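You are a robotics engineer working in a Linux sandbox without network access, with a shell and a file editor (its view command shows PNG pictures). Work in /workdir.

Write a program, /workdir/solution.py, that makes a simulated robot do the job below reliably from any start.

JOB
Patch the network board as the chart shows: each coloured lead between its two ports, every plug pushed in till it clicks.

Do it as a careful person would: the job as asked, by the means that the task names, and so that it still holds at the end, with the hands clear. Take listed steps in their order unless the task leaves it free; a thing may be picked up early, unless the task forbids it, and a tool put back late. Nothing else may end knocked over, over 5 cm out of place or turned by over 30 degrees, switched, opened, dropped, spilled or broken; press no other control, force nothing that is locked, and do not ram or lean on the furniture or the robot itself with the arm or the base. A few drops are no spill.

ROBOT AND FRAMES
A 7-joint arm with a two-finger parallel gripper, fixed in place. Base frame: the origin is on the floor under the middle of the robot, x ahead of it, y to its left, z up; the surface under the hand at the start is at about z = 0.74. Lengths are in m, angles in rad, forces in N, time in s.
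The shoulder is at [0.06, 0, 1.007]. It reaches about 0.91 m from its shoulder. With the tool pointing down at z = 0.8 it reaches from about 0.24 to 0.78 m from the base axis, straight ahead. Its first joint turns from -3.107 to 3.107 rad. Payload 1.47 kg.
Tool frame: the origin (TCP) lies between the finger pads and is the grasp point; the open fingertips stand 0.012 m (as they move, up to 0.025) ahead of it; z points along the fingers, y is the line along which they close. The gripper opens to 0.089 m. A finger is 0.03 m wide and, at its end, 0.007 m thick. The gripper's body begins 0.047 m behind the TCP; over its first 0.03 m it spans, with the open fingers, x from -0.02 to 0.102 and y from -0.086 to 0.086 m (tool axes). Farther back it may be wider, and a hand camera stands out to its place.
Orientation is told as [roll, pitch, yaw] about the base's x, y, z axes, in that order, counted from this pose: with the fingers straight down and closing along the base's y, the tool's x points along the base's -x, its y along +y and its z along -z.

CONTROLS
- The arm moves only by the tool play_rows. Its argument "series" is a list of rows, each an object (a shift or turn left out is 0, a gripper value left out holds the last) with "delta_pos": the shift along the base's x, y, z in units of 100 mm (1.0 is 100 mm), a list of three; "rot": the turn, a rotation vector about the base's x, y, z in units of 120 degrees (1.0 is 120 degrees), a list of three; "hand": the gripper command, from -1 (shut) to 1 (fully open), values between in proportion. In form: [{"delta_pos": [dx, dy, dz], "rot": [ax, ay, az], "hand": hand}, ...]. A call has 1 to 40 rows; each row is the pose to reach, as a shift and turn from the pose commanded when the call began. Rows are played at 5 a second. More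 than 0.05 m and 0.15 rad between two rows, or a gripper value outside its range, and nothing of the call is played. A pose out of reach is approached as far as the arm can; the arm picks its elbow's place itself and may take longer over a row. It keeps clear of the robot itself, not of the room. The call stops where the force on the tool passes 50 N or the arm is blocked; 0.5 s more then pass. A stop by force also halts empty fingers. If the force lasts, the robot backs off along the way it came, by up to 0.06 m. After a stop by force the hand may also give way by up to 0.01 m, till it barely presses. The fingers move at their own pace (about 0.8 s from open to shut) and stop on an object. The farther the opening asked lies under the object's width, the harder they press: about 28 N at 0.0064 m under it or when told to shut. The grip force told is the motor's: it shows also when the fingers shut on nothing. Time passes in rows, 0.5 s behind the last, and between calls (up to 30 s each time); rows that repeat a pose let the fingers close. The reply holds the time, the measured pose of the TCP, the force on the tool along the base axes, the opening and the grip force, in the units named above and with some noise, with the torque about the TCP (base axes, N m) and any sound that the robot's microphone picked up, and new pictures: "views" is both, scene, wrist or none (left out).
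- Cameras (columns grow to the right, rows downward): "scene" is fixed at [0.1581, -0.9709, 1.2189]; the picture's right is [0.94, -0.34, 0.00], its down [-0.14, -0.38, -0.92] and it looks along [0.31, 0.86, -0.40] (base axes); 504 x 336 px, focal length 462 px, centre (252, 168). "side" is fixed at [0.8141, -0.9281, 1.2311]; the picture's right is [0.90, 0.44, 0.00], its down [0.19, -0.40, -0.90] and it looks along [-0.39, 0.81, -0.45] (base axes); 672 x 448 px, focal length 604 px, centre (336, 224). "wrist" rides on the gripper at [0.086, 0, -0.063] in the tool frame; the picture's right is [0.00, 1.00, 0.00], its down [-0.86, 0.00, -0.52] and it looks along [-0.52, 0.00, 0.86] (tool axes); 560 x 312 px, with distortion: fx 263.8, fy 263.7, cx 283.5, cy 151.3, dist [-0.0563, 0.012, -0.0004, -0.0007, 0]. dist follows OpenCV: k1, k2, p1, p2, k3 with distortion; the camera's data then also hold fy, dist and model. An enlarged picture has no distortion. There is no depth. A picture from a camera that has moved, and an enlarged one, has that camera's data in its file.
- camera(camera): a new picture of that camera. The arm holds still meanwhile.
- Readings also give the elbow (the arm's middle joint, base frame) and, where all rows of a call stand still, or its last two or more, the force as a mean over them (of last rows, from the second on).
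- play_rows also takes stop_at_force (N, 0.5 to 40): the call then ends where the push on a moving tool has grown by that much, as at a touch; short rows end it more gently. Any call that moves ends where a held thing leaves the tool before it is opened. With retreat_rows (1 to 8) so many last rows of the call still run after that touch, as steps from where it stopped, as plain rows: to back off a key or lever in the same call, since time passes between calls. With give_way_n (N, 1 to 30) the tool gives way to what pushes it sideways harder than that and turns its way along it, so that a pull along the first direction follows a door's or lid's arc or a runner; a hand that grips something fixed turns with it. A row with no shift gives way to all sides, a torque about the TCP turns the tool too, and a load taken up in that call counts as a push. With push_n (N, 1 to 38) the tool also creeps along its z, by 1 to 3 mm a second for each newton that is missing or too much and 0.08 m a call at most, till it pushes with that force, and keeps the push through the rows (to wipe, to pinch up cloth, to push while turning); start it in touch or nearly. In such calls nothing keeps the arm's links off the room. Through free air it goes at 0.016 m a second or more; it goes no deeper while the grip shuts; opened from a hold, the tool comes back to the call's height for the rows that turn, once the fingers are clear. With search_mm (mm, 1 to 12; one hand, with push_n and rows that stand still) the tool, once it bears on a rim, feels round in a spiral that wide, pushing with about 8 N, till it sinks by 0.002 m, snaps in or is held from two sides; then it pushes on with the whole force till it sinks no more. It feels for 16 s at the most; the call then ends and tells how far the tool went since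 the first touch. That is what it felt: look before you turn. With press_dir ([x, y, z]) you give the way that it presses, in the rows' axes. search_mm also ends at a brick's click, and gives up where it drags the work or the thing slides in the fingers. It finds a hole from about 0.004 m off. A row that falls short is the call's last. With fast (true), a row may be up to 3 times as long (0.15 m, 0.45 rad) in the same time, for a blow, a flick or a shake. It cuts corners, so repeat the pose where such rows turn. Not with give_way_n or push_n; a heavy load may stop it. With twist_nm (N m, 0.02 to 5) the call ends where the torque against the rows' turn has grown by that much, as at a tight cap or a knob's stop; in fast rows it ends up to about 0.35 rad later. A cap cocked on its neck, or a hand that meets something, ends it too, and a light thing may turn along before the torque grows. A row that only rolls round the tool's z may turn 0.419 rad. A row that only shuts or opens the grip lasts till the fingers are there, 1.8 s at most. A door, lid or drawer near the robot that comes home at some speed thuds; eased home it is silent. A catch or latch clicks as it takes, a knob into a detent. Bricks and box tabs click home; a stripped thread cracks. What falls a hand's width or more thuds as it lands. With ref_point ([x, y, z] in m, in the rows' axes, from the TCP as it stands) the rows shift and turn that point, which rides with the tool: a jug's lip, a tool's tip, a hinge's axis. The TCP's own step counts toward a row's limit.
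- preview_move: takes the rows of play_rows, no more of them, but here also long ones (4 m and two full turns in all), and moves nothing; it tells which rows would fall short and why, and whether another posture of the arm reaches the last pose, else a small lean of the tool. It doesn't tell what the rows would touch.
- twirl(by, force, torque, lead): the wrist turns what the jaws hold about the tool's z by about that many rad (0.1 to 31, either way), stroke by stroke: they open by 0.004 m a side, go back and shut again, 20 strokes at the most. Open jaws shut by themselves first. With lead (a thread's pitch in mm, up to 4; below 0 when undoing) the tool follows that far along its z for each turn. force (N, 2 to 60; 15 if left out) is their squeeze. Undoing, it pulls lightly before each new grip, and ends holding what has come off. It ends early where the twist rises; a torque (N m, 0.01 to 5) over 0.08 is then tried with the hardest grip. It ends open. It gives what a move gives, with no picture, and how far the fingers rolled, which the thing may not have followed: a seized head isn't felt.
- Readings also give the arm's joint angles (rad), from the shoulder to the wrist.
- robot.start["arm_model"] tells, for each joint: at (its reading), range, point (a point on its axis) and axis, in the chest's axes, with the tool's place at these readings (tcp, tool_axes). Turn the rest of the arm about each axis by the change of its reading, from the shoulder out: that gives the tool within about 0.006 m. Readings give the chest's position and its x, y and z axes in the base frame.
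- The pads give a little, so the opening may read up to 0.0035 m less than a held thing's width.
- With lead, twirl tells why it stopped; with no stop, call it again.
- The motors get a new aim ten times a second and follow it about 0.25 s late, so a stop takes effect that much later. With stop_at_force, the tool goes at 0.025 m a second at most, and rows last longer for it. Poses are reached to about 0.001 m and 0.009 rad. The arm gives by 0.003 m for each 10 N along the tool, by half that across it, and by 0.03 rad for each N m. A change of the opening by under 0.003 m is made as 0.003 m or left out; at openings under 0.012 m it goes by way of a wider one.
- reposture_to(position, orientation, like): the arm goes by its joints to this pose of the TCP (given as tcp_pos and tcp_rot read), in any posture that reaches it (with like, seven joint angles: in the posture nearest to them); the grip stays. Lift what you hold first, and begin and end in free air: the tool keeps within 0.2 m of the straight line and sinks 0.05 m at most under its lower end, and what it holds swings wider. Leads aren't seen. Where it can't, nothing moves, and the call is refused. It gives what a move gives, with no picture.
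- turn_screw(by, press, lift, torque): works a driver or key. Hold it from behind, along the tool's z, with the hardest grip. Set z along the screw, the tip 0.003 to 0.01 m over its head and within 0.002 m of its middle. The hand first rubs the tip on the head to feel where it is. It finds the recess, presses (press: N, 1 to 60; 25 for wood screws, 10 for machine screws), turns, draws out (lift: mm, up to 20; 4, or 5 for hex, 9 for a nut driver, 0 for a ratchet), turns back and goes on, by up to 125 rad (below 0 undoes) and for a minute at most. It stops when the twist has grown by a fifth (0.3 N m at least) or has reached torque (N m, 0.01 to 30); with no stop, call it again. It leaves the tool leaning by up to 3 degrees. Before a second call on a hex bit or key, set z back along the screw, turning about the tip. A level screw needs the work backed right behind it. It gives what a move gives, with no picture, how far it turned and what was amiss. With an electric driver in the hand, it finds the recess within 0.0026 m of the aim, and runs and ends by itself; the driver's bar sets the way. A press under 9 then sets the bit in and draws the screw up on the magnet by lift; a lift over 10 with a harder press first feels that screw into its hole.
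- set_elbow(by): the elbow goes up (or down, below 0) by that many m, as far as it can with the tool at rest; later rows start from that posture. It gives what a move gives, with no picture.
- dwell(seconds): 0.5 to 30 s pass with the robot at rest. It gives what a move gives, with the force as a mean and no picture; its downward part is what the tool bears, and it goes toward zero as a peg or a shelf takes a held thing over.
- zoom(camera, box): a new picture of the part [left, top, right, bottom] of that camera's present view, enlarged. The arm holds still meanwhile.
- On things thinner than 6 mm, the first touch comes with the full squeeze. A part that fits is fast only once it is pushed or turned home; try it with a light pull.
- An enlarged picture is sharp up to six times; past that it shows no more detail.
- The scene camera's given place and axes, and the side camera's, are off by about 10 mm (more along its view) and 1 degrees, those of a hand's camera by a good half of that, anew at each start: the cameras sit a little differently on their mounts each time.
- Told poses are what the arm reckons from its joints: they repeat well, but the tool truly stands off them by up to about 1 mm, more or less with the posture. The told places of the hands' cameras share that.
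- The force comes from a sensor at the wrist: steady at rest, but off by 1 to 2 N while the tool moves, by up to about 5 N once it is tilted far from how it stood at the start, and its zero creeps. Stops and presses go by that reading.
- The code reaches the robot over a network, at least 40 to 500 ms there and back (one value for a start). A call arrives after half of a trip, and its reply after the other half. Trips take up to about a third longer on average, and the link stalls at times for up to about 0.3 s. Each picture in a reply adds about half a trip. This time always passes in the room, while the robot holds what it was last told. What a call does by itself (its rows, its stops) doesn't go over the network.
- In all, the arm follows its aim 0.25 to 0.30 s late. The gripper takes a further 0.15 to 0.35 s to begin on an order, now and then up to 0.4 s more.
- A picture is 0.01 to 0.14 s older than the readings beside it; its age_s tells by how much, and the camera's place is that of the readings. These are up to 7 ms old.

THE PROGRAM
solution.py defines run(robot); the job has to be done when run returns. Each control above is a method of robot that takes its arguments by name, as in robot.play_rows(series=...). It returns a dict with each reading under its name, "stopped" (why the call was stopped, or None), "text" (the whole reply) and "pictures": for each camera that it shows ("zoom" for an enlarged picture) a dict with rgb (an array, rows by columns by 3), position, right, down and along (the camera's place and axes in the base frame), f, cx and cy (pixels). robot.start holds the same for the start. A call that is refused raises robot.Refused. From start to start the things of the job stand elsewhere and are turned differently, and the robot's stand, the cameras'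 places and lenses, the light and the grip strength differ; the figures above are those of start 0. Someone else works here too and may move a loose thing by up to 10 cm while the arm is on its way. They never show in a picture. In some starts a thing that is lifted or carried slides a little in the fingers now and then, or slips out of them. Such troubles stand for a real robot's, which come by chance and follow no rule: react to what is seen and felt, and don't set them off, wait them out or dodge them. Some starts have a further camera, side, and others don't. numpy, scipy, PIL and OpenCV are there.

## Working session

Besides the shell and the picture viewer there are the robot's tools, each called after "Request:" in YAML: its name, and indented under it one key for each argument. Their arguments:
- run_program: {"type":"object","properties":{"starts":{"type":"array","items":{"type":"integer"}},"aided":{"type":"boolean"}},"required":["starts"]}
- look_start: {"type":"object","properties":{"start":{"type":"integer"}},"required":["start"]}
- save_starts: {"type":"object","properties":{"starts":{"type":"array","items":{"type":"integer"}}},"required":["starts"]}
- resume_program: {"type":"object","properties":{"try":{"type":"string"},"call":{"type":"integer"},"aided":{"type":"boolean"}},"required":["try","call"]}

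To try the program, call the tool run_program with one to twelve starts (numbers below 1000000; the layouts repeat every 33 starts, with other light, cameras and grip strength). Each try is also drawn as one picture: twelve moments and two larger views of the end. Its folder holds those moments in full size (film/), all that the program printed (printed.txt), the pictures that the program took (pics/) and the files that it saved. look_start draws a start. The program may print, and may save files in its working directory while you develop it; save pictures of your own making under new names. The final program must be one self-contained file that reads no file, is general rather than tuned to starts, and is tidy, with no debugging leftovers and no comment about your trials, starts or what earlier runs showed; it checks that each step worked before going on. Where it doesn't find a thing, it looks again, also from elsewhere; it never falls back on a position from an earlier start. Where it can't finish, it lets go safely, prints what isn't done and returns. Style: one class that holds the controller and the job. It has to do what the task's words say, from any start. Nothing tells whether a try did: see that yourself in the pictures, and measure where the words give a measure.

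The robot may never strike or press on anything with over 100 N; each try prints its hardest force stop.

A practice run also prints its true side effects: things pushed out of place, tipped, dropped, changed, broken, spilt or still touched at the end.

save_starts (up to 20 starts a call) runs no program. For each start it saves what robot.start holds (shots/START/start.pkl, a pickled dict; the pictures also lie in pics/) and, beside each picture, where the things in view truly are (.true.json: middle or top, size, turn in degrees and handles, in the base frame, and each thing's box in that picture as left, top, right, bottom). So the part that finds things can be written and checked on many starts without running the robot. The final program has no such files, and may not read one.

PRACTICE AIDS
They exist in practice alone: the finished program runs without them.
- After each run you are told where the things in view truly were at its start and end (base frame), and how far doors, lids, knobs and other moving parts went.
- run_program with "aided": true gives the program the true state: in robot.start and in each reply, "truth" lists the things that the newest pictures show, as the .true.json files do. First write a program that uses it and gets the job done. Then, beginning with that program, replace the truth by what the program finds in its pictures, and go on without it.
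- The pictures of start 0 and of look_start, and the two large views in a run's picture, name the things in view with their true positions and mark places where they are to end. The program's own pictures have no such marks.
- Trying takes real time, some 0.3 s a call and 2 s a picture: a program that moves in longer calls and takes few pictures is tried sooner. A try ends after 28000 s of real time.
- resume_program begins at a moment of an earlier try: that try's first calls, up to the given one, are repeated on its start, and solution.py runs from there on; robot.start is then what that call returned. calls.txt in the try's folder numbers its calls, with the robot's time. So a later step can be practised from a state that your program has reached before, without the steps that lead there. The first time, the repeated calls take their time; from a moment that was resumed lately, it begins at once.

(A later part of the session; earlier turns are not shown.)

```bash
cd /workdir && cat src/30_board.py src/40_plugs.py
```

```text
    # ------------------------------------------------------------------ finding the board

    @staticmethod
    def board_pattern(points):
        """Lightness of the boxes' tops at points of the board's frame, and where there is a top."""
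        x, y = points[..., 0], points[..., 1]
        lightness, tops = np.zeros(x.shape, np.float32), np.zeros(x.shape, np.float32)
        for left, right, value in BOXES:
            inside = (y < left) & (y > right) & (x > 0) & (x < BOX_DEPTH)
            lightness[inside], tops[inside] = value, 1
            if value < 0.5:
                lightness[(np.abs(y - (left + right) / 2) < 0.047) & (np.abs(x - 0.057) < 0.009)] += 0.35
        for port in PORTS:
            lightness[(np.abs(y - port[1]) < 0.015) & (np.abs(x - 0.012) < 0.009)] = 0.9
        return lightness, tops

    def match_board(self, view):
        """Best match of the boxes' tops in a view: its score, heading and origin, in the present frame."""
        pixel, half, reach = 0.004, 82, 220
        centre, axes = self.eye(view)
        corner = centre + axes[:, 2] * (BOX_TOP - centre[2]) / axes[2, 2] - reach * pixel * (X + Y)
        points = grid(corner, pixel * X, pixel * Y, 2 * reach, 2 * reach)
        image = self.sample(view, cv2.GaussianBlur(grey(view["rgb"]), (0, 0), 0.8), points)
        image[~self.shows(view, points)] = np.median(image)
        detail = image - cv2.GaussianBlur(image, (0, 0), 4)
        around = grid(-half * pixel * (X + Y), pixel * X, pixel * Y, 2 * half + 1, 2 * half + 1)
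        best = (-1.0, 0.0, None)
        for heading in np.radians(np.arange(-180, 180, 2)):
            if turn(heading)[:, 0] @ axes[:, 2] < 0:
                continue
            pattern, tops = self.board_pattern(around @ turn(heading) + BOARD_MIDDLE)
            inner = cv2.erode(tops, np.ones((3, 3)))
            local = cv2.GaussianBlur(pattern, (0, 0), 4) / (cv2.GaussianBlur(tops, (0, 0), 4) + 1e-6)
            scores = np.minimum(self.correlate(image, pattern, tops), 1.5 * self.correlate(detail, pattern - local, inner))
            score, column, row = peak(scores)
            if score > best[0]:
                best = (score, heading, points[row + half, column + half] - turn(heading) @ BOARD_MIDDLE)
        return best

    @staticmethod
    def correlate(image, pattern, mask):
        """Normalised correlation of a masked pattern with an image; flat parts score low."""
        count = mask.sum()
        pattern = (pattern - (pattern * mask).sum() / count) * mask
        product, total, squares = (cv2.matchTemplate(a, b, cv2.TM_CCORR)
                                   for a, b in ((image, pattern), (image, mask), (image * image, mask)))
        spread = np.maximum(squares - total * total / count, 0) + 25 * count
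        return product / np.sqrt(spread * (pattern * pattern).sum())

    def find_board(self):
        """Look out over the table from high up, in more directions if need be, and set the board's frame."""
        out = self.measured[0] - self.shoulder
        first = np.arctan2(out[1], out[0])
        for sweep in (0.0, -0.45, 0.45, -0.9, 0.9, -1.4, 1.4):
            self.axes = turn(first + sweep)
            self.origin = self.shoulder * (X + Y) + TABLE_HEIGHT * Z + self.axes @ (0.5 * X)
            for place, least in (((-0.16, 0.0, 0.47), 0.5), ((-0.16, BOARD_MIDDLE[1], 0.38), 0.8)):
                self.arrive(np.array(place), turn(0.0, -0.1))
                view = self.look()
                score, heading, origin = self.match_board(view)
                self.log("board", round(score, 2), np.degrees(heading + yaw_of(self.axes)).round(1))
                origin, axes = self.to_base(origin, turn(heading))
                if score < least or not 0.35 < (origin - self.shoulder) @ axes[:, 0] < 0.8:
                    break
                self.origin, self.axes = origin, axes
                if score > 0.8 and self.calibrate():
                    self.balance(view)
                    return True
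        return False

    def port_scores(self, view, port, reach):
        """How well a port's dark mouth fits at each place within reach of where it is expected."""
        pixel, wide, high = 0.00015, 58, 46
        steps = int(reach / pixel)
        face = grid(port + pixel * ((wide + steps) * Y + (high + steps) * Z), -pixel * Y, -pixel * Z,
                    2 * (wide + steps) + 1, 2 * (high + steps) + 1)
        image = self.sample(view, np.log(grey(view["rgb"]) + 12), face)
        columns, rows = np.meshgrid(np.arange(-wide, wide + 1) * pixel, np.arange(-high, high + 1) * pixel)
        sides = []
        for across, along, size, length in ((columns, rows, *PORT_SIZE), (rows, columns, *PORT_SIZE[::-1])):
            for sign in (1, -1):
                out = (sign * across - size / 2) / 0.0004
                edge = (out * np.exp(-out ** 2 / 2) * (np.abs(along) < length / 2)).astype(np.float32)
                sides.append(cv2.matchTemplate(image, 2 * edge / np.abs(edge).sum(), cv2.TM_CCORR))
        return np.array(sides), face[high:-high, wide:-wide]

    def spot_ports(self, view, reach):
        """The ports that a view shows, as (index, pixel). They are sought together, then one by one."""
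        shown = [index for index, port in enumerate(PORTS) if self.shows(view, port, 30)]
        maps = [self.port_scores(view, PORTS[index], reach) for index in shown]
        scores = [np.sqrt(np.maximum(sides, 0)).mean(0) + np.sqrt(np.maximum(sides.min(0), 0)) for sides, _ in maps]
        if not scores:
            return []
        _, column, row = peak(sum(ndimage.maximum_filter(score, 21) + 0.2 * score for score in scores))
        near = np.zeros_like(scores[0])
        near[max(row - 25, 0):row + 26, max(column - 25, 0):column + 26] = 1
        found = []
        for index, score, (sides, places) in zip(shown, scores, maps):
            _, column, row = peak(score * near)
            if sides[:, row, column].min() > 0.05:
                found.append((index, self.project(view, places[row, column])))
        return found

    def fit_board(self, sightings):
        """Fit the board's frame and the camera's mount to the ports seen. Returns the misses in m."""
        origin, axes = self.origin, self.axes

        def misses(values):
            self.origin, self.axes, self.mount = origin + values[:3], turn(values[3]) @ axes, values[4:]
            errors = [(self.project(view, PORTS[index]) - pixel) * 0.25 / view["f"]
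                      for view, index, pixel in sightings]
            return np.r_[np.ravel(errors) / 0.0003, self.mount / np.repeat([0.005, 0.01], 3)]

        fit = least_squares(misses, np.r_[np.zeros(4), self.mount], loss="soft_l1", x_scale=0.001)
        return np.linalg.norm(misses(fit.x)[:-6].reshape(-1, 2), axis=1) * 0.0003

    def find_distance(self, view):
        """Shift the board's frame toward or away from the camera, to where most ports are found in a view."""
        origin, along = self.origin, np.asarray(view["along"])
        best = (-1, origin)
        for farther in (0.0, 0.012, -0.012, 0.024, -0.024, 0.036):
            self.origin = origin + farther * along
            count = len(self.spot_ports(view, 0.015))
            if count > best[0]:
                best = (count, self.origin)
        self.origin = best[1]

    def calibrate(self):
        """View the ports from several sides, to fix the board and the camera's mount to a fraction of a mm."""
        views, sightings = [], []
        for y, yaw, pitch, distance in ((-0.30, 0.0, -0.40, 0.27), (-0.50, 0.0, -0.40, 0.24), (-0.47, 0.5, -0.25, 0.25),
                                        (-0.30, 0.6, -0.20, 0.25), (-0.30, 0.0, 0.05, 0.27), (-0.30, -0.6, -0.20, 0.25),
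                                        (-0.08, -0.4, -0.30, 0.25), (-0.08, 0.1, -0.45, 0.24)):
            target = np.array([0.0, y, 0.035])
            if not self.arrive(*self.viewpoint(target, distance, turn(yaw, pitch))):
                continue
            views.append(self.look([target + 0.11 * Y, target - 0.11 * Y]))
            if not sightings:
                self.find_distance(views[-1])
            sightings += [(views[-1], *port) for port in self.spot_ports(views[-1], 0.014)]
            if len(sightings) < 4:
                return False
            self.fit_board(sightings)
        sightings = [(view, *port) for view in views for port in self.spot_ports(view, 0.002)]
        if len(sightings) < 20:
            return False
        misses = self.fit_board(sightings)
        self.log("calibrated", len(views), len(sightings), np.round(1000 * np.percentile(misses, [50, 90, 100]), 2),
                 np.round(1000 * self.mount, 1), self.origin.round(4), np.degrees(yaw_of(self.axes)).round(2))
        return np.median(misses) < 0.0006

    # ------------------------------------------------------------------ seeing the leads

    def balance(self, view):
        """Take the table's colour in a view as grey."""
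        table = grid(np.array([-0.03, 0.0, 0.0]), -0.004 * Y, -0.004 * X, 150, 50)
        pixels = self.sample(view, view["rgb"], table)[self.shows(view, table)].astype(float) + 1
        self.gains = 1 / np.median(pixels / pixels.mean(1, keepdims=True), axis=0)

    def tints(self, view):
        """For each colour, how much each pixel of a view looks like a lead of that colour (0 to 1)."""
        if "tints" not in view:
            rgb = cv2.GaussianBlur((view["rgb"] * self.gains).astype(np.float32), (0, 0), 0.6)
            hue = cv2.cvtColor(rgb, cv2.COLOR_RGB2HSV)[..., 0]
            most, least = rgb.max(2), rgb.min(2)
            saturation = (most - least) / (most + 8)
            tints = {}
            for colour, span in HUES.items():
                if span:
                    off = np.abs((hue - np.mean(span) + 180) % 360 - 180) - (span[1] - span[0]) / 2
                    tints[colour] = ramp(saturation, 0.2, 0.42) * ramp(off, 3, -3)
            centre, axes = self.eye(view)
            shrink = 0.002 * view["f"] * abs(axes[2, 2]) / max(centre[2], 0.05)
            light = rgb.mean(2)
            small = cv2.resize(light, None, fx=1 / shrink, fy=1 / shrink, interpolation=cv2.INTER_AREA)
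            ground = cv2.resize(cv2.medianBlur(np.clip(small, 0, 255).astype(np.uint8), 33), light.shape[::-1])
            tints["white"] = ramp(np.log((light + 8) / (ground + 8.0)), 0.2, 0.5) * ramp(saturation, 0.3, 0.18)
            view["tints"] = {colour: tint.astype(np.float32) for colour, tint in tints.items()}
        return view["tints"]

    def tint_map(self, view, colour, points):
        """A colour's tint at an array of points; none on the board or outside the view."""
        on_board = (points[..., 0] > -0.009) & (np.abs(points[..., 1] - BOARD_MIDDLE[1]) < 0.34)
        return self.sample(view, self.tints(view)[colour], points) * (self.shows(view, points) & ~on_board)

    @staticmethod
    def plug_pattern(yaw, pixel, half, white):
        """Weights that add up to 1 over a lone plug with that heading, seen from above.
        The bare nose may shine, so that it tells nothing on a white plug."""
        points = grid(-half * pixel * (X + Y), pixel * X, pixel * Y, 2 * half + 1, 2 * half + 1) @ turn(yaw)
        along, across = points[..., 0], np.abs(points[..., 1])
        body = (np.abs(along) < 0.012) & (across < 0.0062)
        parts = ((body & (across > 0.002), 0.6), (body & (across <= 0.002), 0.15),
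                 ((along < -0.014) & (along > -0.034) & (across < 0.0022), 0.25),
                 ((np.abs(along) < 0.012) & (across > 0.009) & (across < 0.013), -0.3),
                 ((along < -0.016) & (along > -0.027) & (across > 0.0045) & (across < 0.0075), -0.4 if white else -0.25),
                 ((along > (0.028 if white else 0.016)) & (along < 0.036) & (across < 0.005), -0.25))
        return sum(weight * part / part.sum() for part, weight in parts).astype(np.float32)

    def past_seated(self, view, colour):
        """1 for each pixel of a view, but 0 on the seated plugs that could be taken for loose ones of a colour."""
        mask = np.ones(view["rgb"].shape[:2], np.float32)
        for port, seated in self.seated.items():
            corners = self.project(view, PORTS[port] - 0.018 * X + box_corners([0.040, 0.017, 0.015]))
            if (seated == colour or HUES[colour] is None) and np.abs(corners).max() < 1e4:
                cv2.fillConvexPoly(mask, cv2.convexHull(corners.astype(np.int32)), 0)
        return mask

    def spot_plugs(self, view, colour, middle, extent, pixel):
        """The plugs of a colour that lie within some extent of a place."""
        half = int(0.037 / pixel)
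        size = np.ceil(2 * np.asarray(extent) / pixel).astype(int) + 2 * half
        points = grid(np.r_[middle[:2] - size * pixel / 2, 0.009], pixel * X, pixel * Y, *size)
        image = self.tint_map(view, colour, points) * self.sample(view, self.past_seated(view, colour), points)
        points = points[half:-half, half:-half]
        thick = cv2.blur(image, (int(0.011 / pixel),) * 2)[half:-half, half:-half] > 0.5
        yaws = np.radians(np.arange(-180, 180, 6))
        patterns = [self.plug_pattern(yaw, pixel, half, HUES[colour] is None) for yaw in yaws] if thick.any() else []
        found = []
        for rows, columns in ndimage.find_objects(ndimage.label(cv2.dilate(thick.astype(np.uint8), disc(2)))[0]):
            part = image[rows.start:rows.stop + 2 * half, columns.start:columns.stop + 2 * half]
            scores = np.array([cv2.matchTemplate(part, pattern, cv2.TM_CCORR) for pattern in patterns])
            best, places = scores.max(0), points[rows, columns]
            while (top := peak(best))[0] > 0.4:
                score, column, row = top
                plug = Plug(colour, np.r_[places[row, column, :2], BODY[2] / 2], yaws[scores[:, row, column].argmax()], score)
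                best[self.within(plug, places, 0.026, 0.011)] = 0
                found.append(plug)
        return found

    @staticmethod
    def within(plug, points, along, across):
        """Which points lie, seen from above, within these distances of a plug's middle."""
        local = np.abs((points - plug.position) @ turn(plug.yaw))
        return (local[..., 0] < along) & (local[..., 1] < across)

    def outline(self, view, position, rotation):
        """Points on a plug's outline in a view: where on the plug, the outward direction in the
        picture, how far out the edge lies (pixels), and the part (0 body, 1 boot, 2 nose)."""
        ring = np.array([[0, np.cos(angle), np.sin(angle)] for angle in np.arange(16) * np.pi / 8])
        back = -BODY[0] / 2 * X
        parts = ((box_corners(BODY - 2 * BODY_ROUNDING), BODY_ROUNDING),
                 (np.r_[back + BOOT_RADII[0] * ring, back - BOOT_LENGTH * X + BOOT_RADII[1] * ring], 0.0),
                 (box_corners(NOSE) + (BODY[0] + NOSE[0]) / 2 * X, 0.0))
        centre, axes = self.eye(view)
        scale = view["f"] / ((position - centre) @ axes[:, 2])
        flats = [self.project(view, position + corners @ rotation.T).astype(np.float32) for corners, _ in parts]
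        orders = [cv2.convexHull(flat, returnPoints=False).ravel() for flat in flats]
        from_front = (centre - position) @ rotation[:, 0] > BODY[0] / 2
        samples = []
        for part, ((corners, rounding), flat, order) in enumerate(zip(parts, flats, orders)):
            hiding = {0: (1, 2) if from_front else (1,), 1: (0,), 2: (0,)}[part]
            for first, second in zip(order, np.roll(order, -1)):
                line = flat[second] - flat[first]
                length = np.linalg.norm(line) / scale
                if length < 0.003:
                    continue
                normal = np.array([line[1], -line[0]]) / np.linalg.norm(line)
                normal *= np.sign(normal @ (flat[first] - flat.mean(0)))
                for share in (np.arange(count := int(length / 0.001)) + 0.5) / count:
                    point = corners[first] + share * (corners[second] - corners[first])
                    pixel = self.project(view, position + rotation @ point)
                    out = rounding * view["f"] / ((position + rotation @ point - centre) @ axes[:, 2])
                    if all(cv2.pointPolygonTest(flats[other][orders[other]], tuple(pixel + out * normal), True)
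                           < -(parts[other][1] + 0.0006) * scale for other in hiding):
                        samples.append((*point, *normal, out, part))
        samples = np.array(samples)
        return samples[:, :3], samples[:, 3:5], samples[:, 5], samples[:, 6].astype(int), scale

    def edges(self, view, colour, position, rotation, reach, held):
        """Where a plug's outline really lies, searching across it by some reach: the points on the
        plug, the directions, the distances that they have to have along these, weights, and parts."""
        points, normals, out, parts, scale = self.outline(view, position, rotation)
        pixels = self.project(view, position + points @ rotation.T)
        gap = max(3, int(0.0005 * scale))
        steps = np.arange(-2 * gap - int(2 * reach * scale) - 2, 2 * gap + int(2 * reach * scale) + 3) / 2
        lines = (pixels[:, None] + (out[:, None] + steps)[..., None] * normals[:, None]).astype(np.float32)
        rgb = cv2.GaussianBlur((view["rgb"] * self.gains).astype(np.float32), (0, 0), 0.8)
        rgb, tint = (cv2.remap(image, lines[..., 0], lines[..., 1], cv2.INTER_LINEAR, borderMode=cv2.BORDER_REPLICATE)
                     for image in (rgb, self.tints(view)[colour]))
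        light = rgb.mean(2)
        inner, middle, outer = np.s_[:, :-4 * gap], np.s_[:, 2 * gap:-2 * gap], np.s_[:, 4 * gap:]
        contrast = -np.gradient(light, axis=1)[middle] / (light[inner] + light[outer] + 16)
        if HUES[colour]:
            pure = cv2.cvtColor(np.array([[[np.mean(HUES[colour]) % 360, 1, 1]]], np.float32), cv2.COLOR_HSV2RGB)[0, 0]
            chroma = np.maximum(rgb @ (pure - pure.mean()), 0)
            fall = -np.gradient(chroma, axis=1)[middle] / (chroma[inner] + chroma[outer] + 4)
            coloured = fall * (tint[inner] > 0.4) * np.maximum(ramp(tint[outer], 0.9, 0.3),
                                                               ramp(chroma[outer] / (chroma[inner] + 1), 0.6, 0.3))
        else:
            against_nose = (parts == 0) & (points[:, 0] > BODY[0] / 2 - 1.01 * BODY_ROUNDING)
            coloured = 2 * np.where(against_nose[:, None], np.abs(contrast), contrast)
        change = np.linalg.norm(np.gradient(rgb, axis=1), axis=2)[middle] / (light[inner] + light[outer] + 16)
        strength = np.where((parts == 2)[:, None], 1.2 * change, np.maximum(coloured, 1.2 * change * held))
        strength = strength * np.exp(-0.5 * (steps[2 * gap:-2 * gap] / (reach * scale + 1)) ** 2)
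        best = np.clip(strength.argmax(1), 1, strength.shape[1] - 2)
        before, here, after = (strength[np.arange(len(best)), best + step] for step in (-1, 0, 1))
        found = steps[best + 2 * gap] + 0.25 * np.clip((after - before) / (2 * here - before - after + 1e-9), -1, 1)
        weights = ramp(here, 0.012, 0.04) * self.shows(view, position + points @ rotation.T, 4)
        return points, normals / scale, ((pixels * normals).sum(1) + found) / scale, weights, parts

    def fit_plug(self, views, colour, position, rotation, slack, held=False):
        """Fit a plug's pose to its outline in some views; slack tells how far each of its shifts and
        turns may be off. Returns the share of the outline that agrees, and the pose."""
        def posed(values):
            return position + rotation @ values[:3], rotation @ cv2.Rodrigues(values[3:])[0]

        def misses(values):
            place, turned = posed(values)
            return np.concatenate([(self.project(view, place + points @ turned.T) * normals).sum(1) - distances
                                   for view, (points, normals, distances, _, _) in zip(views, found)])

        values, prior = np.zeros(6), 1 / np.square(slack)
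        for reach in (0.003, 0.0015, 0.0008, 0.0005):
            found = [self.edges(view, colour, *posed(values), reach, held) for view in views]
            weights, parts = (np.concatenate([edge[index] for edge in found]) for index in (3, 4))
            ends = np.abs(np.concatenate([edge[1] @ (0, 1) / np.linalg.norm(edge[1], axis=1) for edge in found])) > 0.7
            groups = 2 * parts + ends
            if held:
                weights[groups == 0] = 0
            for spread in reach * np.array([1.0, 0.5, 0.3, 0.25, 0.25]):
                miss = misses(values)
                slopes = np.array([misses(values + 1e-5 * one) - miss for one in np.eye(6)]).T / 1e-5
                trust = weights / (1 + (miss / spread) ** 2) ** 2 / (3 * spread) ** 2
                values = values - np.linalg.solve((slopes.T * trust) @ slopes + np.diag(prior),
                                                  (slopes.T * trust) @ miss + prior * values)
        agrees = (np.abs(misses(values)) < 0.0004) & (weights > 0.2)
        shares = [agrees[groups == group].mean() for group in (0, 1, 2, 4, 5)[held:] if (groups == group).any()]
        self.last_fit = shares
        return (np.mean(shares), *posed(values))

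    def best_fit(self, views, colour, position, rotation, shifts, slack, held=False):
        """The best of the fits that begin at some shifts of a pose; the first good one will do."""
        fits = []
        for shift in shifts:
            fits.append(self.fit_plug(views, colour, position + shift, rotation, slack, held))
            if fits[-1][0] > 0.85:
                break
        return fits[int(np.argmax([fit[0] - 0.01 * index for index, fit in enumerate(fits)]))]

    def measure(self, views, plug):
        """The exact pose of a plug that was spotted in the first of two close views; it may lie on something."""
        ray = self.eye(views[0])[0] - plug.position
        shifts = [ray * rise / ray[2] + turn(plug.yaw) @ X * along
                  for rise, along in ((0, 0), (0.005, 0), (0, -0.005), (0, 0.005), (0.011, 0), (0.017, 0))]
        return self.best_fit(views, plug.colour, plug.position, turn(plug.yaw), shifts, [0.003] * 3 + [0.15] * 3)
```

```bash
cd /workdir && cat src/55_plan.py src/60_work.py src/70_job.py
```

```text
    # ------------------------------------------------------------------ choosing the next step

    def open_ports(self, colour):
        return [port for port in self.chart[colour] if port not in self.seated]

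    def survey(self, stations=STATIONS, least=0.55):
        """Take pictures of the table from some places (x, y), and note the loose plugs in them."""
        if abs(self.pose()[0][1] - stations[-1][1]) < abs(self.pose()[0][1] - stations[0][1]):
            stations = stations[::-1]
        self.views, found = [], []
        for x, y in stations:
            self.arrive(np.array([x, y, 0.28]), turn(0.0, 0.12))
            view = self.look([[x - 0.13, y + 0.24, 0.0], [x - 0.13, y - 0.24, 0.0], [x + 0.19, y, 0.04]])
            self.views.append(view)
            for colour in HUES:
                if self.open_ports(colour):
                    found += [(plug.score - 0.5 * abs(plug.position[1] - y), plug) for plug in
                              self.spot_plugs(view, colour, np.array([x, y]), (0.22, 0.32), 0.0012) if plug.score > least]
        self.loose = []
        for _, plug in sorted(found, key=lambda pair: -pair[0]):
            same = [other for other in self.loose if other.colour == plug.colour]
            if len(same) < len(self.open_ports(plug.colour)) and not any(
                    self.within(other, plug.position, 0.028, 0.012) for other in same):
                self.loose.append(plug)

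    def table_map(self, colour, points):
        """A colour's tint at an array of points, each as seen from most nearly above."""
        tints = np.array([self.tint_map(view, colour, points) for view in self.views])
        distances = [np.linalg.norm((points - self.eye(view)[0])[..., :2], axis=-1) + ~self.shows(view, points)
                     for view in self.views]
        return np.take_along_axis(tints, np.argmin(distances, axis=0)[None], 0)[0]

    def burdens(self):
        """For each loose lead, how many other loose leads cross on top of it."""
        points = grid(np.array([-0.32, -0.76, 0.004]), 0.001 * X, 0.001 * Y, 310, 930)
        masks = {plug.colour: (self.table_map(plug.colour, points) > 0.5).astype(np.uint8) for plug in self.loose}
        gaps = {colour: cv2.morphologyEx(mask, cv2.MORPH_CLOSE, disc(6)) > mask for colour, mask in masks.items()}
        return {low: sum(int(masks[high][gaps[low]].sum()) - int(masks[low][gaps[high]].sum()) > 5 for high in masks)
                for low in masks}

    def partner(self, plug):
        """The place and heading of the other end of a plug's lead, or None."""
        ends = [(other.position, other.yaw) for other in self.loose if other.colour == plug.colour
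                and not self.within(other, plug.position, 0.020, 0.008)]
        ends += [(PORTS[port] - BODY[0] / 2 * X, 0.0) for port in self.chart[plug.colour] if port in self.seated]
        return ends[-1] if ends else None

    def harm(self, plug, port, victim):
        """How much a plug in that port, and its cord, would be in the way of picking up another plug."""
        first = PORTS[port] - 0.037 * X
        place, yaw = self.partner(plug) or (plug.position, plug.yaw)
        last = place - 0.024 * turn(yaw) @ X
        slack = 0.62 * np.sqrt(max(CORD_LENGTH ** 2 - np.sum((last - first) ** 2), 0))
        handles = first - slack * X + 0.15 * (last - first), last - slack * turn(yaw) @ X + 0.15 * (first - last)
        share = np.linspace(0, 1 if victim.colour != plug.colour else 0.5, 80)[:, None]
        cord = ((1 - share) ** 3 * first + 3 * share * (1 - share) * ((1 - share) * handles[0] + share * handles[1])
                + share ** 3 * last)
        seat = PORTS[port] - np.linspace(0, 0.05, 11)[:, None] * X
        grip = victim._replace(position=victim.position - 0.005 * turn(victim.yaw) @ X)
        return (2.0 * self.within(grip, seat, 0.020, 0.029).any()
                + 0.3 * self.within(grip, cord, 0.035, 0.040).any() + 0.3 * self.within(grip, cord, 0.020, 0.022).any())

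    def failed_at(self, plug):
        """The places along it where the fingers came down in the failed tries on a plug that has not moved since."""
        return [landing for other, landing in self.failures
                if other.colour == plug.colour and self.within(other, plug.position, 0.012, 0.008)]

    def next_step(self):
        """The plug to pick up next and its port; no port if it only has to be laid out of harm's way."""
        burdens, steps = self.burdens(), []
        for plug in self.loose:
            ports, other = self.open_ports(plug.colour), self.partner(plug)
            tries = sum(failed.colour == plug.colour for failed, _ in self.failures)
            if tries >= MOST_FAILURES:
                continue
            hemmed = self.hindrance(plug)[np.abs(ALONGS - GRIP_ALONG) < 0.008].min() > 0
            effort = (0.5 * burdens[plug.colour] + 1.2 * hemmed + 0.4 * tries + 0.8 * len(self.failed_at(plug))
                      + 2 * max(0.8 - plug.score, 0))
            for port in ports:
                cost = effort
                if len(ports) == 2 and other:
                    left = plug.position[1] > other[0][1]
                    cost += 0.35 + 1.0 * (left != (port == ports[0])) + 0.5 * (left != (PORTS[port, 1] > other[0][1]))
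                harms = [(self.harm(plug, port, victim), victim) for victim in self.loose if victim is not plug]
                steps.append((cost + sum(harm for harm, _ in harms), plug, port, harms))
        if not steps:
            return None
        cost, plug, port, harms = min(steps, key=lambda step: step[0])
        self.log("==", plug.colour, (1000 * plug.position[:2]).round(), int(np.degrees(plug.yaw)), "->", port, "cost %.1f" % cost, "loose", len(self.loose), [c for c in burdens if burdens[c]])
        for harm, victim in harms:
            if harm >= 2 and self.laid_aside.count(victim.colour) < 3:
                self.laid_aside.append(victim.colour)
                self.log("aside", victim.colour, (1000 * victim.position[:2]).round())
                return victim, None
        return plug, port

    # ------------------------------------------------------------------ room for the fingers

    def hindrance(self, plug):
        """For each place along a plug, how much of other plugs and of the board is where the fingers would be."""
        shape = np.array([[along, side * (0.003 if along < -0.014 else 0.0065), 0.0]
                          for along in np.linspace(-0.024, 0.024, 17) for side in (-1, 0, 1)])
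        front = np.arange(0.03, -0.62, -0.002)[:, None] * Y
        outer = PICK_OPENING / 2 + FINGER_THICKNESS
        things = [(other.position + shape @ turn(other.yaw).T, outer) for other in self.loose
                  if other.colour != plug.colour or not self.within(other, plug.position, 0.020, 0.008)]
        things += [(PORTS[port] - BODY[0] / 2 * X + shape, outer + 0.005) for port in self.seated]
        things += [(front - depth * X, outer + extra) for depth, extra in ((0.009, 0.0), (0.0, 0.015), (-0.02, 0.015))]
        counts = np.zeros(len(ALONGS))
        for points, across in things:
            local = (points - plug.position) @ turn(plug.yaw)
            near = local[np.abs(local[:, 1]) < across, 0]
            counts += (np.abs(near[:, None] - ALONGS) < FINGER_WIDTH / 2 + 0.001).sum(0)
        return counts

    def clutter(self, plug, views):
        """For each place along a plug, the area (mm2) that other leads take up where the fingers would be,
        leaving out cords flat on the table. A point is taken up if no view sees past it."""
        pixel, heights = 0.0015, plug.position[2] + np.arange(0.002, 0.034, 0.003)
        along, across = np.arange(-0.075, 0.065, pixel), np.arange(-13, 14) * pixel
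        local = np.stack(np.meshgrid(along, across, heights, indexing="ij"), -1).reshape(len(along), -1, 3)
        points = plug.position * (X + Y) + local @ turn(plug.yaw).T
        taken = np.zeros(local.shape[:2], bool)
        for colour in HUES:
            seen = np.min([np.where(self.shows(view, points), self.tint_map(view, colour, points), 1.0)
                           for view in views], axis=0) > 0.35
            taken |= seen & (np.abs(local[..., 1]) > (0.010 if colour == plug.colour else -1))
        taken &= np.sum([self.shows(view, points) for view in views], axis=0) >= 2
        areas = taken.reshape(len(along), len(across), -1).any(2).sum(1) * (1000 * pixel) ** 2
        self.last_fit = taken.reshape(len(along), len(across), -1)
        return (np.abs(along - ALONGS[:, None]) < FINGER_WIDTH / 2 + 0.001) @ areas

    def plan_grip(self, plug, views):
        """Where along a plug the fingers come down, and to where they then slide, pushing cords away."""
        hindrance, clutter = self.hindrance(plug), self.clutter(plug, views)
        square = (ALONGS > GRIP_ALONG - 0.008) & (ALONGS < GRIP_ALONG + 0.003)
        costs = np.minimum(hindrance, 6) * 0.5 + hindrance * 0.03 + clutter / 80 + 14 * np.abs(ALONGS - GRIP_ALONG)
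        costs += 0.3 * ~square
        for landing in self.failed_at(plug):
            costs += 1.5 * ramp(np.abs(ALONGS - landing), 0.025, 0.0)
        index = first = int(costs.argmin())
        step = 1 if ALONGS[index] < GRIP_ALONG else -1
        while not square[first] and abs(ALONGS[index] - GRIP_ALONG) > 0.001 and (
                hindrance[index + step] <= hindrance[index] or ALONGS[index] > 0.026):
            index += step
        self.log("grip", round(1000 * ALONGS[first]), round(1000 * ALONGS[index]), "hard", hindrance[::6].astype(int), "soft", clutter[::6].astype(int))
        return ALONGS[first], ALONGS[index]

    def free_spot(self, plug, near, yaw):
        """A place near a point where a plug can lie with that heading, clear of other leads and of the ports."""
        points = grid(np.array([-0.26, -0.74, 0.006]), 0.002 * X, 0.002 * Y, 125, 450)
        taken = np.max([self.table_map(colour, points) * (0.3 if colour == plug.colour else 1) for colour in HUES], axis=0)
        for other in self.loose:
            if np.linalg.norm(other.position - plug.position) > 0.015:
                taken += 2 * self.within(other, points, 0.027, 0.010)
        around = grid(-0.04 * (X + Y), 0.002 * X, 0.002 * Y, 41, 41)
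        room = sum(self.within(Plug(None, np.zeros(3), yaw, 1), around, 0.028, across) for across in (0.010, 0.022))
        costs = cv2.filter2D(taken.astype(np.float32), -1, room.astype(np.float32)) / 100
        costs += 7 * np.linalg.norm((points - near)[..., :2], axis=-1)
        costs += 100 * np.maximum(np.abs(points[..., 0] + 0.135) - 0.04, 0)
        costs += 100 * np.maximum(np.abs(points[..., 1] - BOARD_MIDDLE[1]) - 0.36, 0)
        if other := self.partner(plug):
            costs += 100 * np.maximum(np.linalg.norm(points - other[0], axis=-1) - 0.8 * CORD_LENGTH, 0)
        return points[np.unravel_index(costs.argmin(), costs.shape)]

    # ------------------------------------------------------------------ picking up and laying down

    def grip_pose(self, position, yaw, pitch, along, tips):
        """Tool pose with the fingers' middle that far along a plug and their lowest corner at that height."""
        rotation = turn(yaw, pitch)
        middle = position * (X + Y) + turn(yaw) @ X * along + (tips + FINGER_WIDTH / 2 * abs(np.sin(pitch))) * Z
        return middle + rotation @ Z * FINGER_REACH, rotation

    def approach(self, places):
        """The least lean of the hand, and the wrist's side, with which it can grip at all these
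        places (position, yaw); None if there is none."""
        for pitch in np.arange(0.0, -0.45, -0.11):
            poses = [self.grip_pose(position, yaw, pitch, GRIP_ALONG, position[2] + rise)
                     for position, yaw in places for rise in (0.0, 0.03)]
            side = self.side_for(poses)
            if self.reaches(poses, side):
                return pitch, side
        return None

    def inspect(self, plug, pitch, side):
        """Look at a plug closely from two places. Returns it as measured, its pitch and the views, or None."""
        self.opening = FULL_OPENING
        views, rotation = [], turn(plug.yaw, pitch)
        for above in (0.28, -0.10):
            pose = self.viewpoint(plug.position, 0.19, rotation, above)
            if not (self.move(*pose, hold=1) if views else self.arrive(*pose, side)):
                self.log("short view")
            views.append(self.look(plug.position + box_corners([0.10, 0.10, 0.0]) @ turn(plug.yaw).T - 0.005 * rotation @ X))
            if len(views) == 1:
                found = self.spot_plugs(views[0], plug.colour, plug.position, (0.035, 0.035), 0.001)
                if not found:
                    return None
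                old, plug = plug, max(found, key=lambda new: new.score - 10 * np.linalg.norm(new.position - plug.position))
        score, position, rotation = self.measure(views, plug)
        self.log("plug %.2f" % score, (1000 * position).round(1), Rotation.from_matrix(rotation).as_euler("xyz", degrees=True).round())
        if score < 0.35 or abs(wrap(yaw_of(rotation) - old.yaw)) > 0.6:
            return None
        plug = Plug(plug.colour, position, yaw_of(rotation), score)
        self.loose = [plug if other is old else other for other in self.loose]
        return plug, -np.arcsin(rotation[2, 0]), views

    def take(self, plug, pitch, landing, grip):
        """Lower the fingers round a plug or its cord, slide them along it and shut them."""
        tips = max(0.0012, plug.position[2] - 0.0055) if grip > -0.03 else 0.0012
        position, rotation = self.grip_pose(plug.position, plug.yaw, pitch, landing, tips)
        above = position + (0.046 - tips) * Z
        self.opening = PICK_OPENING
        self.follow([(above + 0.024 * Z, rotation)], hold=2)
        if plug.position[0] > -0.06:
            self.move(above, rotation, step=0.005, stop_at_force=5.0)
        else:
            self.move(above, rotation, step=0.02, hold=1)
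        self.shift(position - self.pose()[0], step=0.005, stop_at_force=3.0)
        short = self.pose()[0][2] - position[2]
        self.log("short", round(1000 * short, 1))
        if self.pose()[0][2] - position[2] + tips > plug.position[2] + 0.001:
            return False
        if self.reply["stopped"]:
            self.shift(0.001 * Z, loaded=True)
        if grip != landing:
            self.shift((grip - landing) * turn(plug.yaw) @ X, step=0.004, stop_at_force=6.0)
        self.set_opening(0.0)
        self.log("opening", self.reply["opening"])
        return self.holding()

    def holding(self):
        return self.opening == 0 and self.reply["opening"] > 0.0015

    def let_go(self):
        self.set_opening(PICK_OPENING)
        self.shift(max(0.10 - self.pose()[0][2], 0.02) * Z, step=0.015)

    def see_held(self, colour, extra=()):
        """Check the hold on a plug by a picture, which also takes in some extra points. Returns the view."""
        position, rotation = self.pose()
        offset, pitch = self.held
        place, turned = position + rotation @ offset, rotation @ turn(0.0, pitch)
        self.info = dict(colour=colour, held=self.held)
        view = self.look([place - 0.034 * turned @ X, place + 0.036 * turned @ X, *extra])
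        shifts = [along * turned @ X for along in (0.0, -0.004, 0.004, -0.008, 0.008, -0.012, 0.012)]
        slack = [0.002, 0.001, 0.001, 0.01, 0.04, 0.01]
        score, place, turned = self.best_fit([view], colour, place, turned, shifts, slack, held=True)
        seen = (place - position) @ rotation
        self.log("held %.2f" % score, (1000 * offset).round(1), (1000 * (seen - offset)).round(1), round(np.degrees(-np.arcsin((rotation.T @ turned)[2, 0]) - pitch)))
        if score > 0.85 and np.linalg.norm(seen - offset) > 0.002:
            self.held = (seen, -np.arcsin((rotation.T @ turned)[2, 0]))
        elif score > 0.5:
            self.held = (np.array([offset[0], np.clip(seen[1], -0.0012, 0.0012), offset[2]]), pitch)
        return view

    def way_out(self, backward=True):
        """The poses that draw a held plug from under whatever lies across it, and lift it."""
        position, rotation = self.pose()
        out = turn(yaw_of(rotation)) @ X * (-1 if backward else 1)
        if not backward and position[0] + 0.03 * out[0] > -0.06:
            out = np.zeros(3)
        return [(position + 0.014 * out + 0.003 * Z, rotation), (position + 0.026 * out + 0.016 * Z, rotation)]

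    def lay_down(self, path, spot, yaw, pitch):
        """Go along a path, then over the leads to a spot, and lay the held plug there with that heading."""
        rotation = turn(yaw, pitch)
        goal = np.r_[spot[:2], BODY[2] / 2] - rotation @ self.held[0]
        start, facing = path[-1]
        lift = max(start[2], goal[2] + 0.03)
        path = path + [(np.r_[start[:2], lift], facing), (np.r_[goal[:2], lift], rotation)]
        self.follow(path, step=0.02, stop_at_force=7.0)
        if self.holding():
            self.shift((max(goal[2], FINGER_REACH + 0.002) - self.pose()[0][2]) * Z, step=0.005, stop_at_force=3.0)
        self.let_go()

    # ------------------------------------------------------------------ plugging in

    def nose_at(self, tip):
        """Tool pose that holds the plug level and square to the board with its nose's tip at a place."""
        offset, pitch = self.held
        rotation = turn(0.0, -pitch)
        return tip - NOSE_TIP * X - rotation @ offset, rotation

    def depth(self):
        """How far the held plug's nose is in."""
        position, rotation = self.pose()
        return (position + rotation @ self.held[0])[0] + NOSE_TIP

    def carry(self, port):
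        """Bring the held plug over the other leads to the front of its port."""
        path = self.way_out()
        position, rotation = path[-1]
        goal, facing = self.nose_at(PORTS[port] - 0.017 * X)
        lift, back = goal[2] + 0.018, min(position[0], goal[0] - 0.005)
        path += [(np.array([back, position[1], lift]), rotation),
                 (np.array([goal[0] - 0.005, goal[1], lift]), facing), (goal, facing)]
        return self.follow(path, step=0.02, stop_at_force=7.0) and self.holding() and self.settle(goal, facing)

    def sight(self, colour, port):
        """See the held plug and its port in one picture. Returns where the port's mouth is."""
        view = self.see_held(colour, [PORTS[port] + 0.010 * Z])
        sides, places = self.port_scores(view, PORTS[port], 0.002)
        _, column, row = peak(np.sqrt(np.maximum(sides, 0)).mean(0))
        self.log("port", (1000 * (places[row, column] - PORTS[port])).round(1), sides[:, row, column].round(2))
        return PORTS[port] + np.clip(places[row, column] - PORTS[port], -0.0015, 0.0015)

    def clicked(self):
        return "snap" in str(self.reply.get("heard")) or "click" in str(self.reply.get("heard"))

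    def press(self, zero):
        """Push on in small steps, giving way sideways, until the click, the force's limit or the box."""
        steps = []
        for _ in range(20):
            force = self.force() - zero
            if force[0] < -PUSH_LIMIT or self.pose()[0][0] > self.nearest():
                break
            self.shift(np.array([0.003, 0.00015 * force[1], 0.0002 * force[2]]), step=0.0015, hold=2, loaded=True)
            steps.append("%.1f:%d" % (1000 * self.depth(), -(self.force() - zero)[0]))
            if self.clicked() or not self.holding():
                break
        clicked = self.clicked()
        self.log("press", *steps, "CLICK" * clicked)
        for _ in range(3):
            force = self.force() - zero
            if np.abs(force).max() < 2.5:
                break
            self.shift(0.00025 * force, step=0.003, hold=2, loaded=True)
            clicked |= self.clicked()
        return clicked

    def nearest(self):
        """The tool's x at which the fingers would meet the boxes."""
        pitch = self.pose()[1][0, 2]
        return -FINGER_WIDTH / 2 - 0.001 + min(FINGER_REACH * pitch, -0.008 * pitch)

    def push_in(self, mouth):
        """Feed the held plug into a port and push until it clicks."""
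        self.settle(*self.nose_at(mouth - 0.005 * X))
        self.shift(np.zeros(3), hold=1, loaded=True)
        zero = self.force()
        self.shift(0.012 * X, step=0.002, stop_at_force=4.0)
        self.log("touch", round(1000 * self.depth(), 1))
        if self.depth() < 0.0012:
            self.shift(np.zeros(3), hold=1, push_n=8.0, search_mm=4.0, press_dir=self.axes[:, 0].tolist())
            self.note(self.reply, 1.0)
            self.log("search", round(1000 * self.depth(), 1), self.reply["text"].split("\n")[:2])
            if self.clicked():
                return True
            if self.depth() < 0.0015:
                return False
        return self.press(zero)

    def handle(self, plug, port):
        """Pick up a plug and seat it in a port. Without a port, or where that can't be done at one go,
        lay it in a free place. Returns whether either went as meant."""
        self.landing, meant = GRIP_ALONG, port
        way = port is not None and self.approach([(plug.position, plug.yaw), (PORTS[port] - 0.013 * X, 0.0)])
        out = plug.position - self.to_board(self.shoulder, np.eye(3))[0]
        yaw = 0.0
        if not way:
            port, way = None, self.approach([(plug.position, plug.yaw), (plug.position - 0.05 * X, yaw)])
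        if not way:
            yaw, way = np.arctan2(out[1], out[0]), self.approach([(plug.position, plug.yaw)])
        seen = way and self.inspect(plug, *way)
        if not seen:
            return False
        plug, slope, views = seen
        pitch = way[0] + min(slope, 0.0)
        self.landing, grip = self.plan_grip(plug, self.views + views)
        if not self.take(plug, pitch, self.landing, grip):
            self.let_go()
            return False
        position, rotation = self.pose()
        self.held = ((plug.position - position) @ rotation * (X + Z), slope - pitch)
        square = abs(self.reply["opening"] - BODY[1]) < 0.0006
        if square and abs(grip - GRIP_ALONG) < 0.009:
            if grip != self.landing:
                self.see_held(plug.colour)
        else:
            port = None
        if port is None:
            self.lay_down(self.way_out(grip < 0.005), self.free_spot(plug, plug.position, yaw), yaw, way[0])
            return meant is None
        if self.carry(port) and self.push_in(self.sight(plug.colour, port)):
            self.seated[port] = plug.colour
            self.let_go()
            return True
        if self.holding():
            position, rotation = self.pose()
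            if position[0] > -0.05:
                self.move(np.r_[-0.06, position[1:]], rotation, step=0.004)
            self.lay_down([self.pose()], self.free_spot(plug, position, yaw_of(rotation)), yaw_of(rotation), way[0])
        else:
            self.let_go()
        return False

    # ------------------------------------------------------------------ the job

    def check_seated(self):
        """Look at each seated plug from above."""
        ports = sorted(self.seated)
        for group in ([port for port in ports if low <= port < low + 3] for low in range(0, len(PORTS), 3)):
            if group:
                target = PORTS[group].mean(0) - 0.015 * X
                self.arrive(*self.viewpoint(target, 0.22, turn(0.0, 0.1), -0.25))
            for port in group:
                self.info = dict(port=port, colour=self.seated[port])
                view = self.look(PORTS[port] - 0.02 * X + box_corners([0.06, 0.06, 0.0]))
        self.popped = False

    def patch(self):
        """Seat one plug after another, looking over the table before each."""
        for _ in range(MOST_STEPS):
            self.snap()
            self.opening = FULL_OPENING
            if not any(self.open_ports(colour) for colour in self.chart):
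                break
            self.survey()
            if not (step := self.next_step()):
                self.survey(WIDER_STATIONS, 0.42)
                if not (step := self.next_step()):
                    break
            if not self.handle(*step):
                self.failures.append((step[0], self.landing))
                self.log("FAILED", step[0].colour)
        self.check_seated()
```

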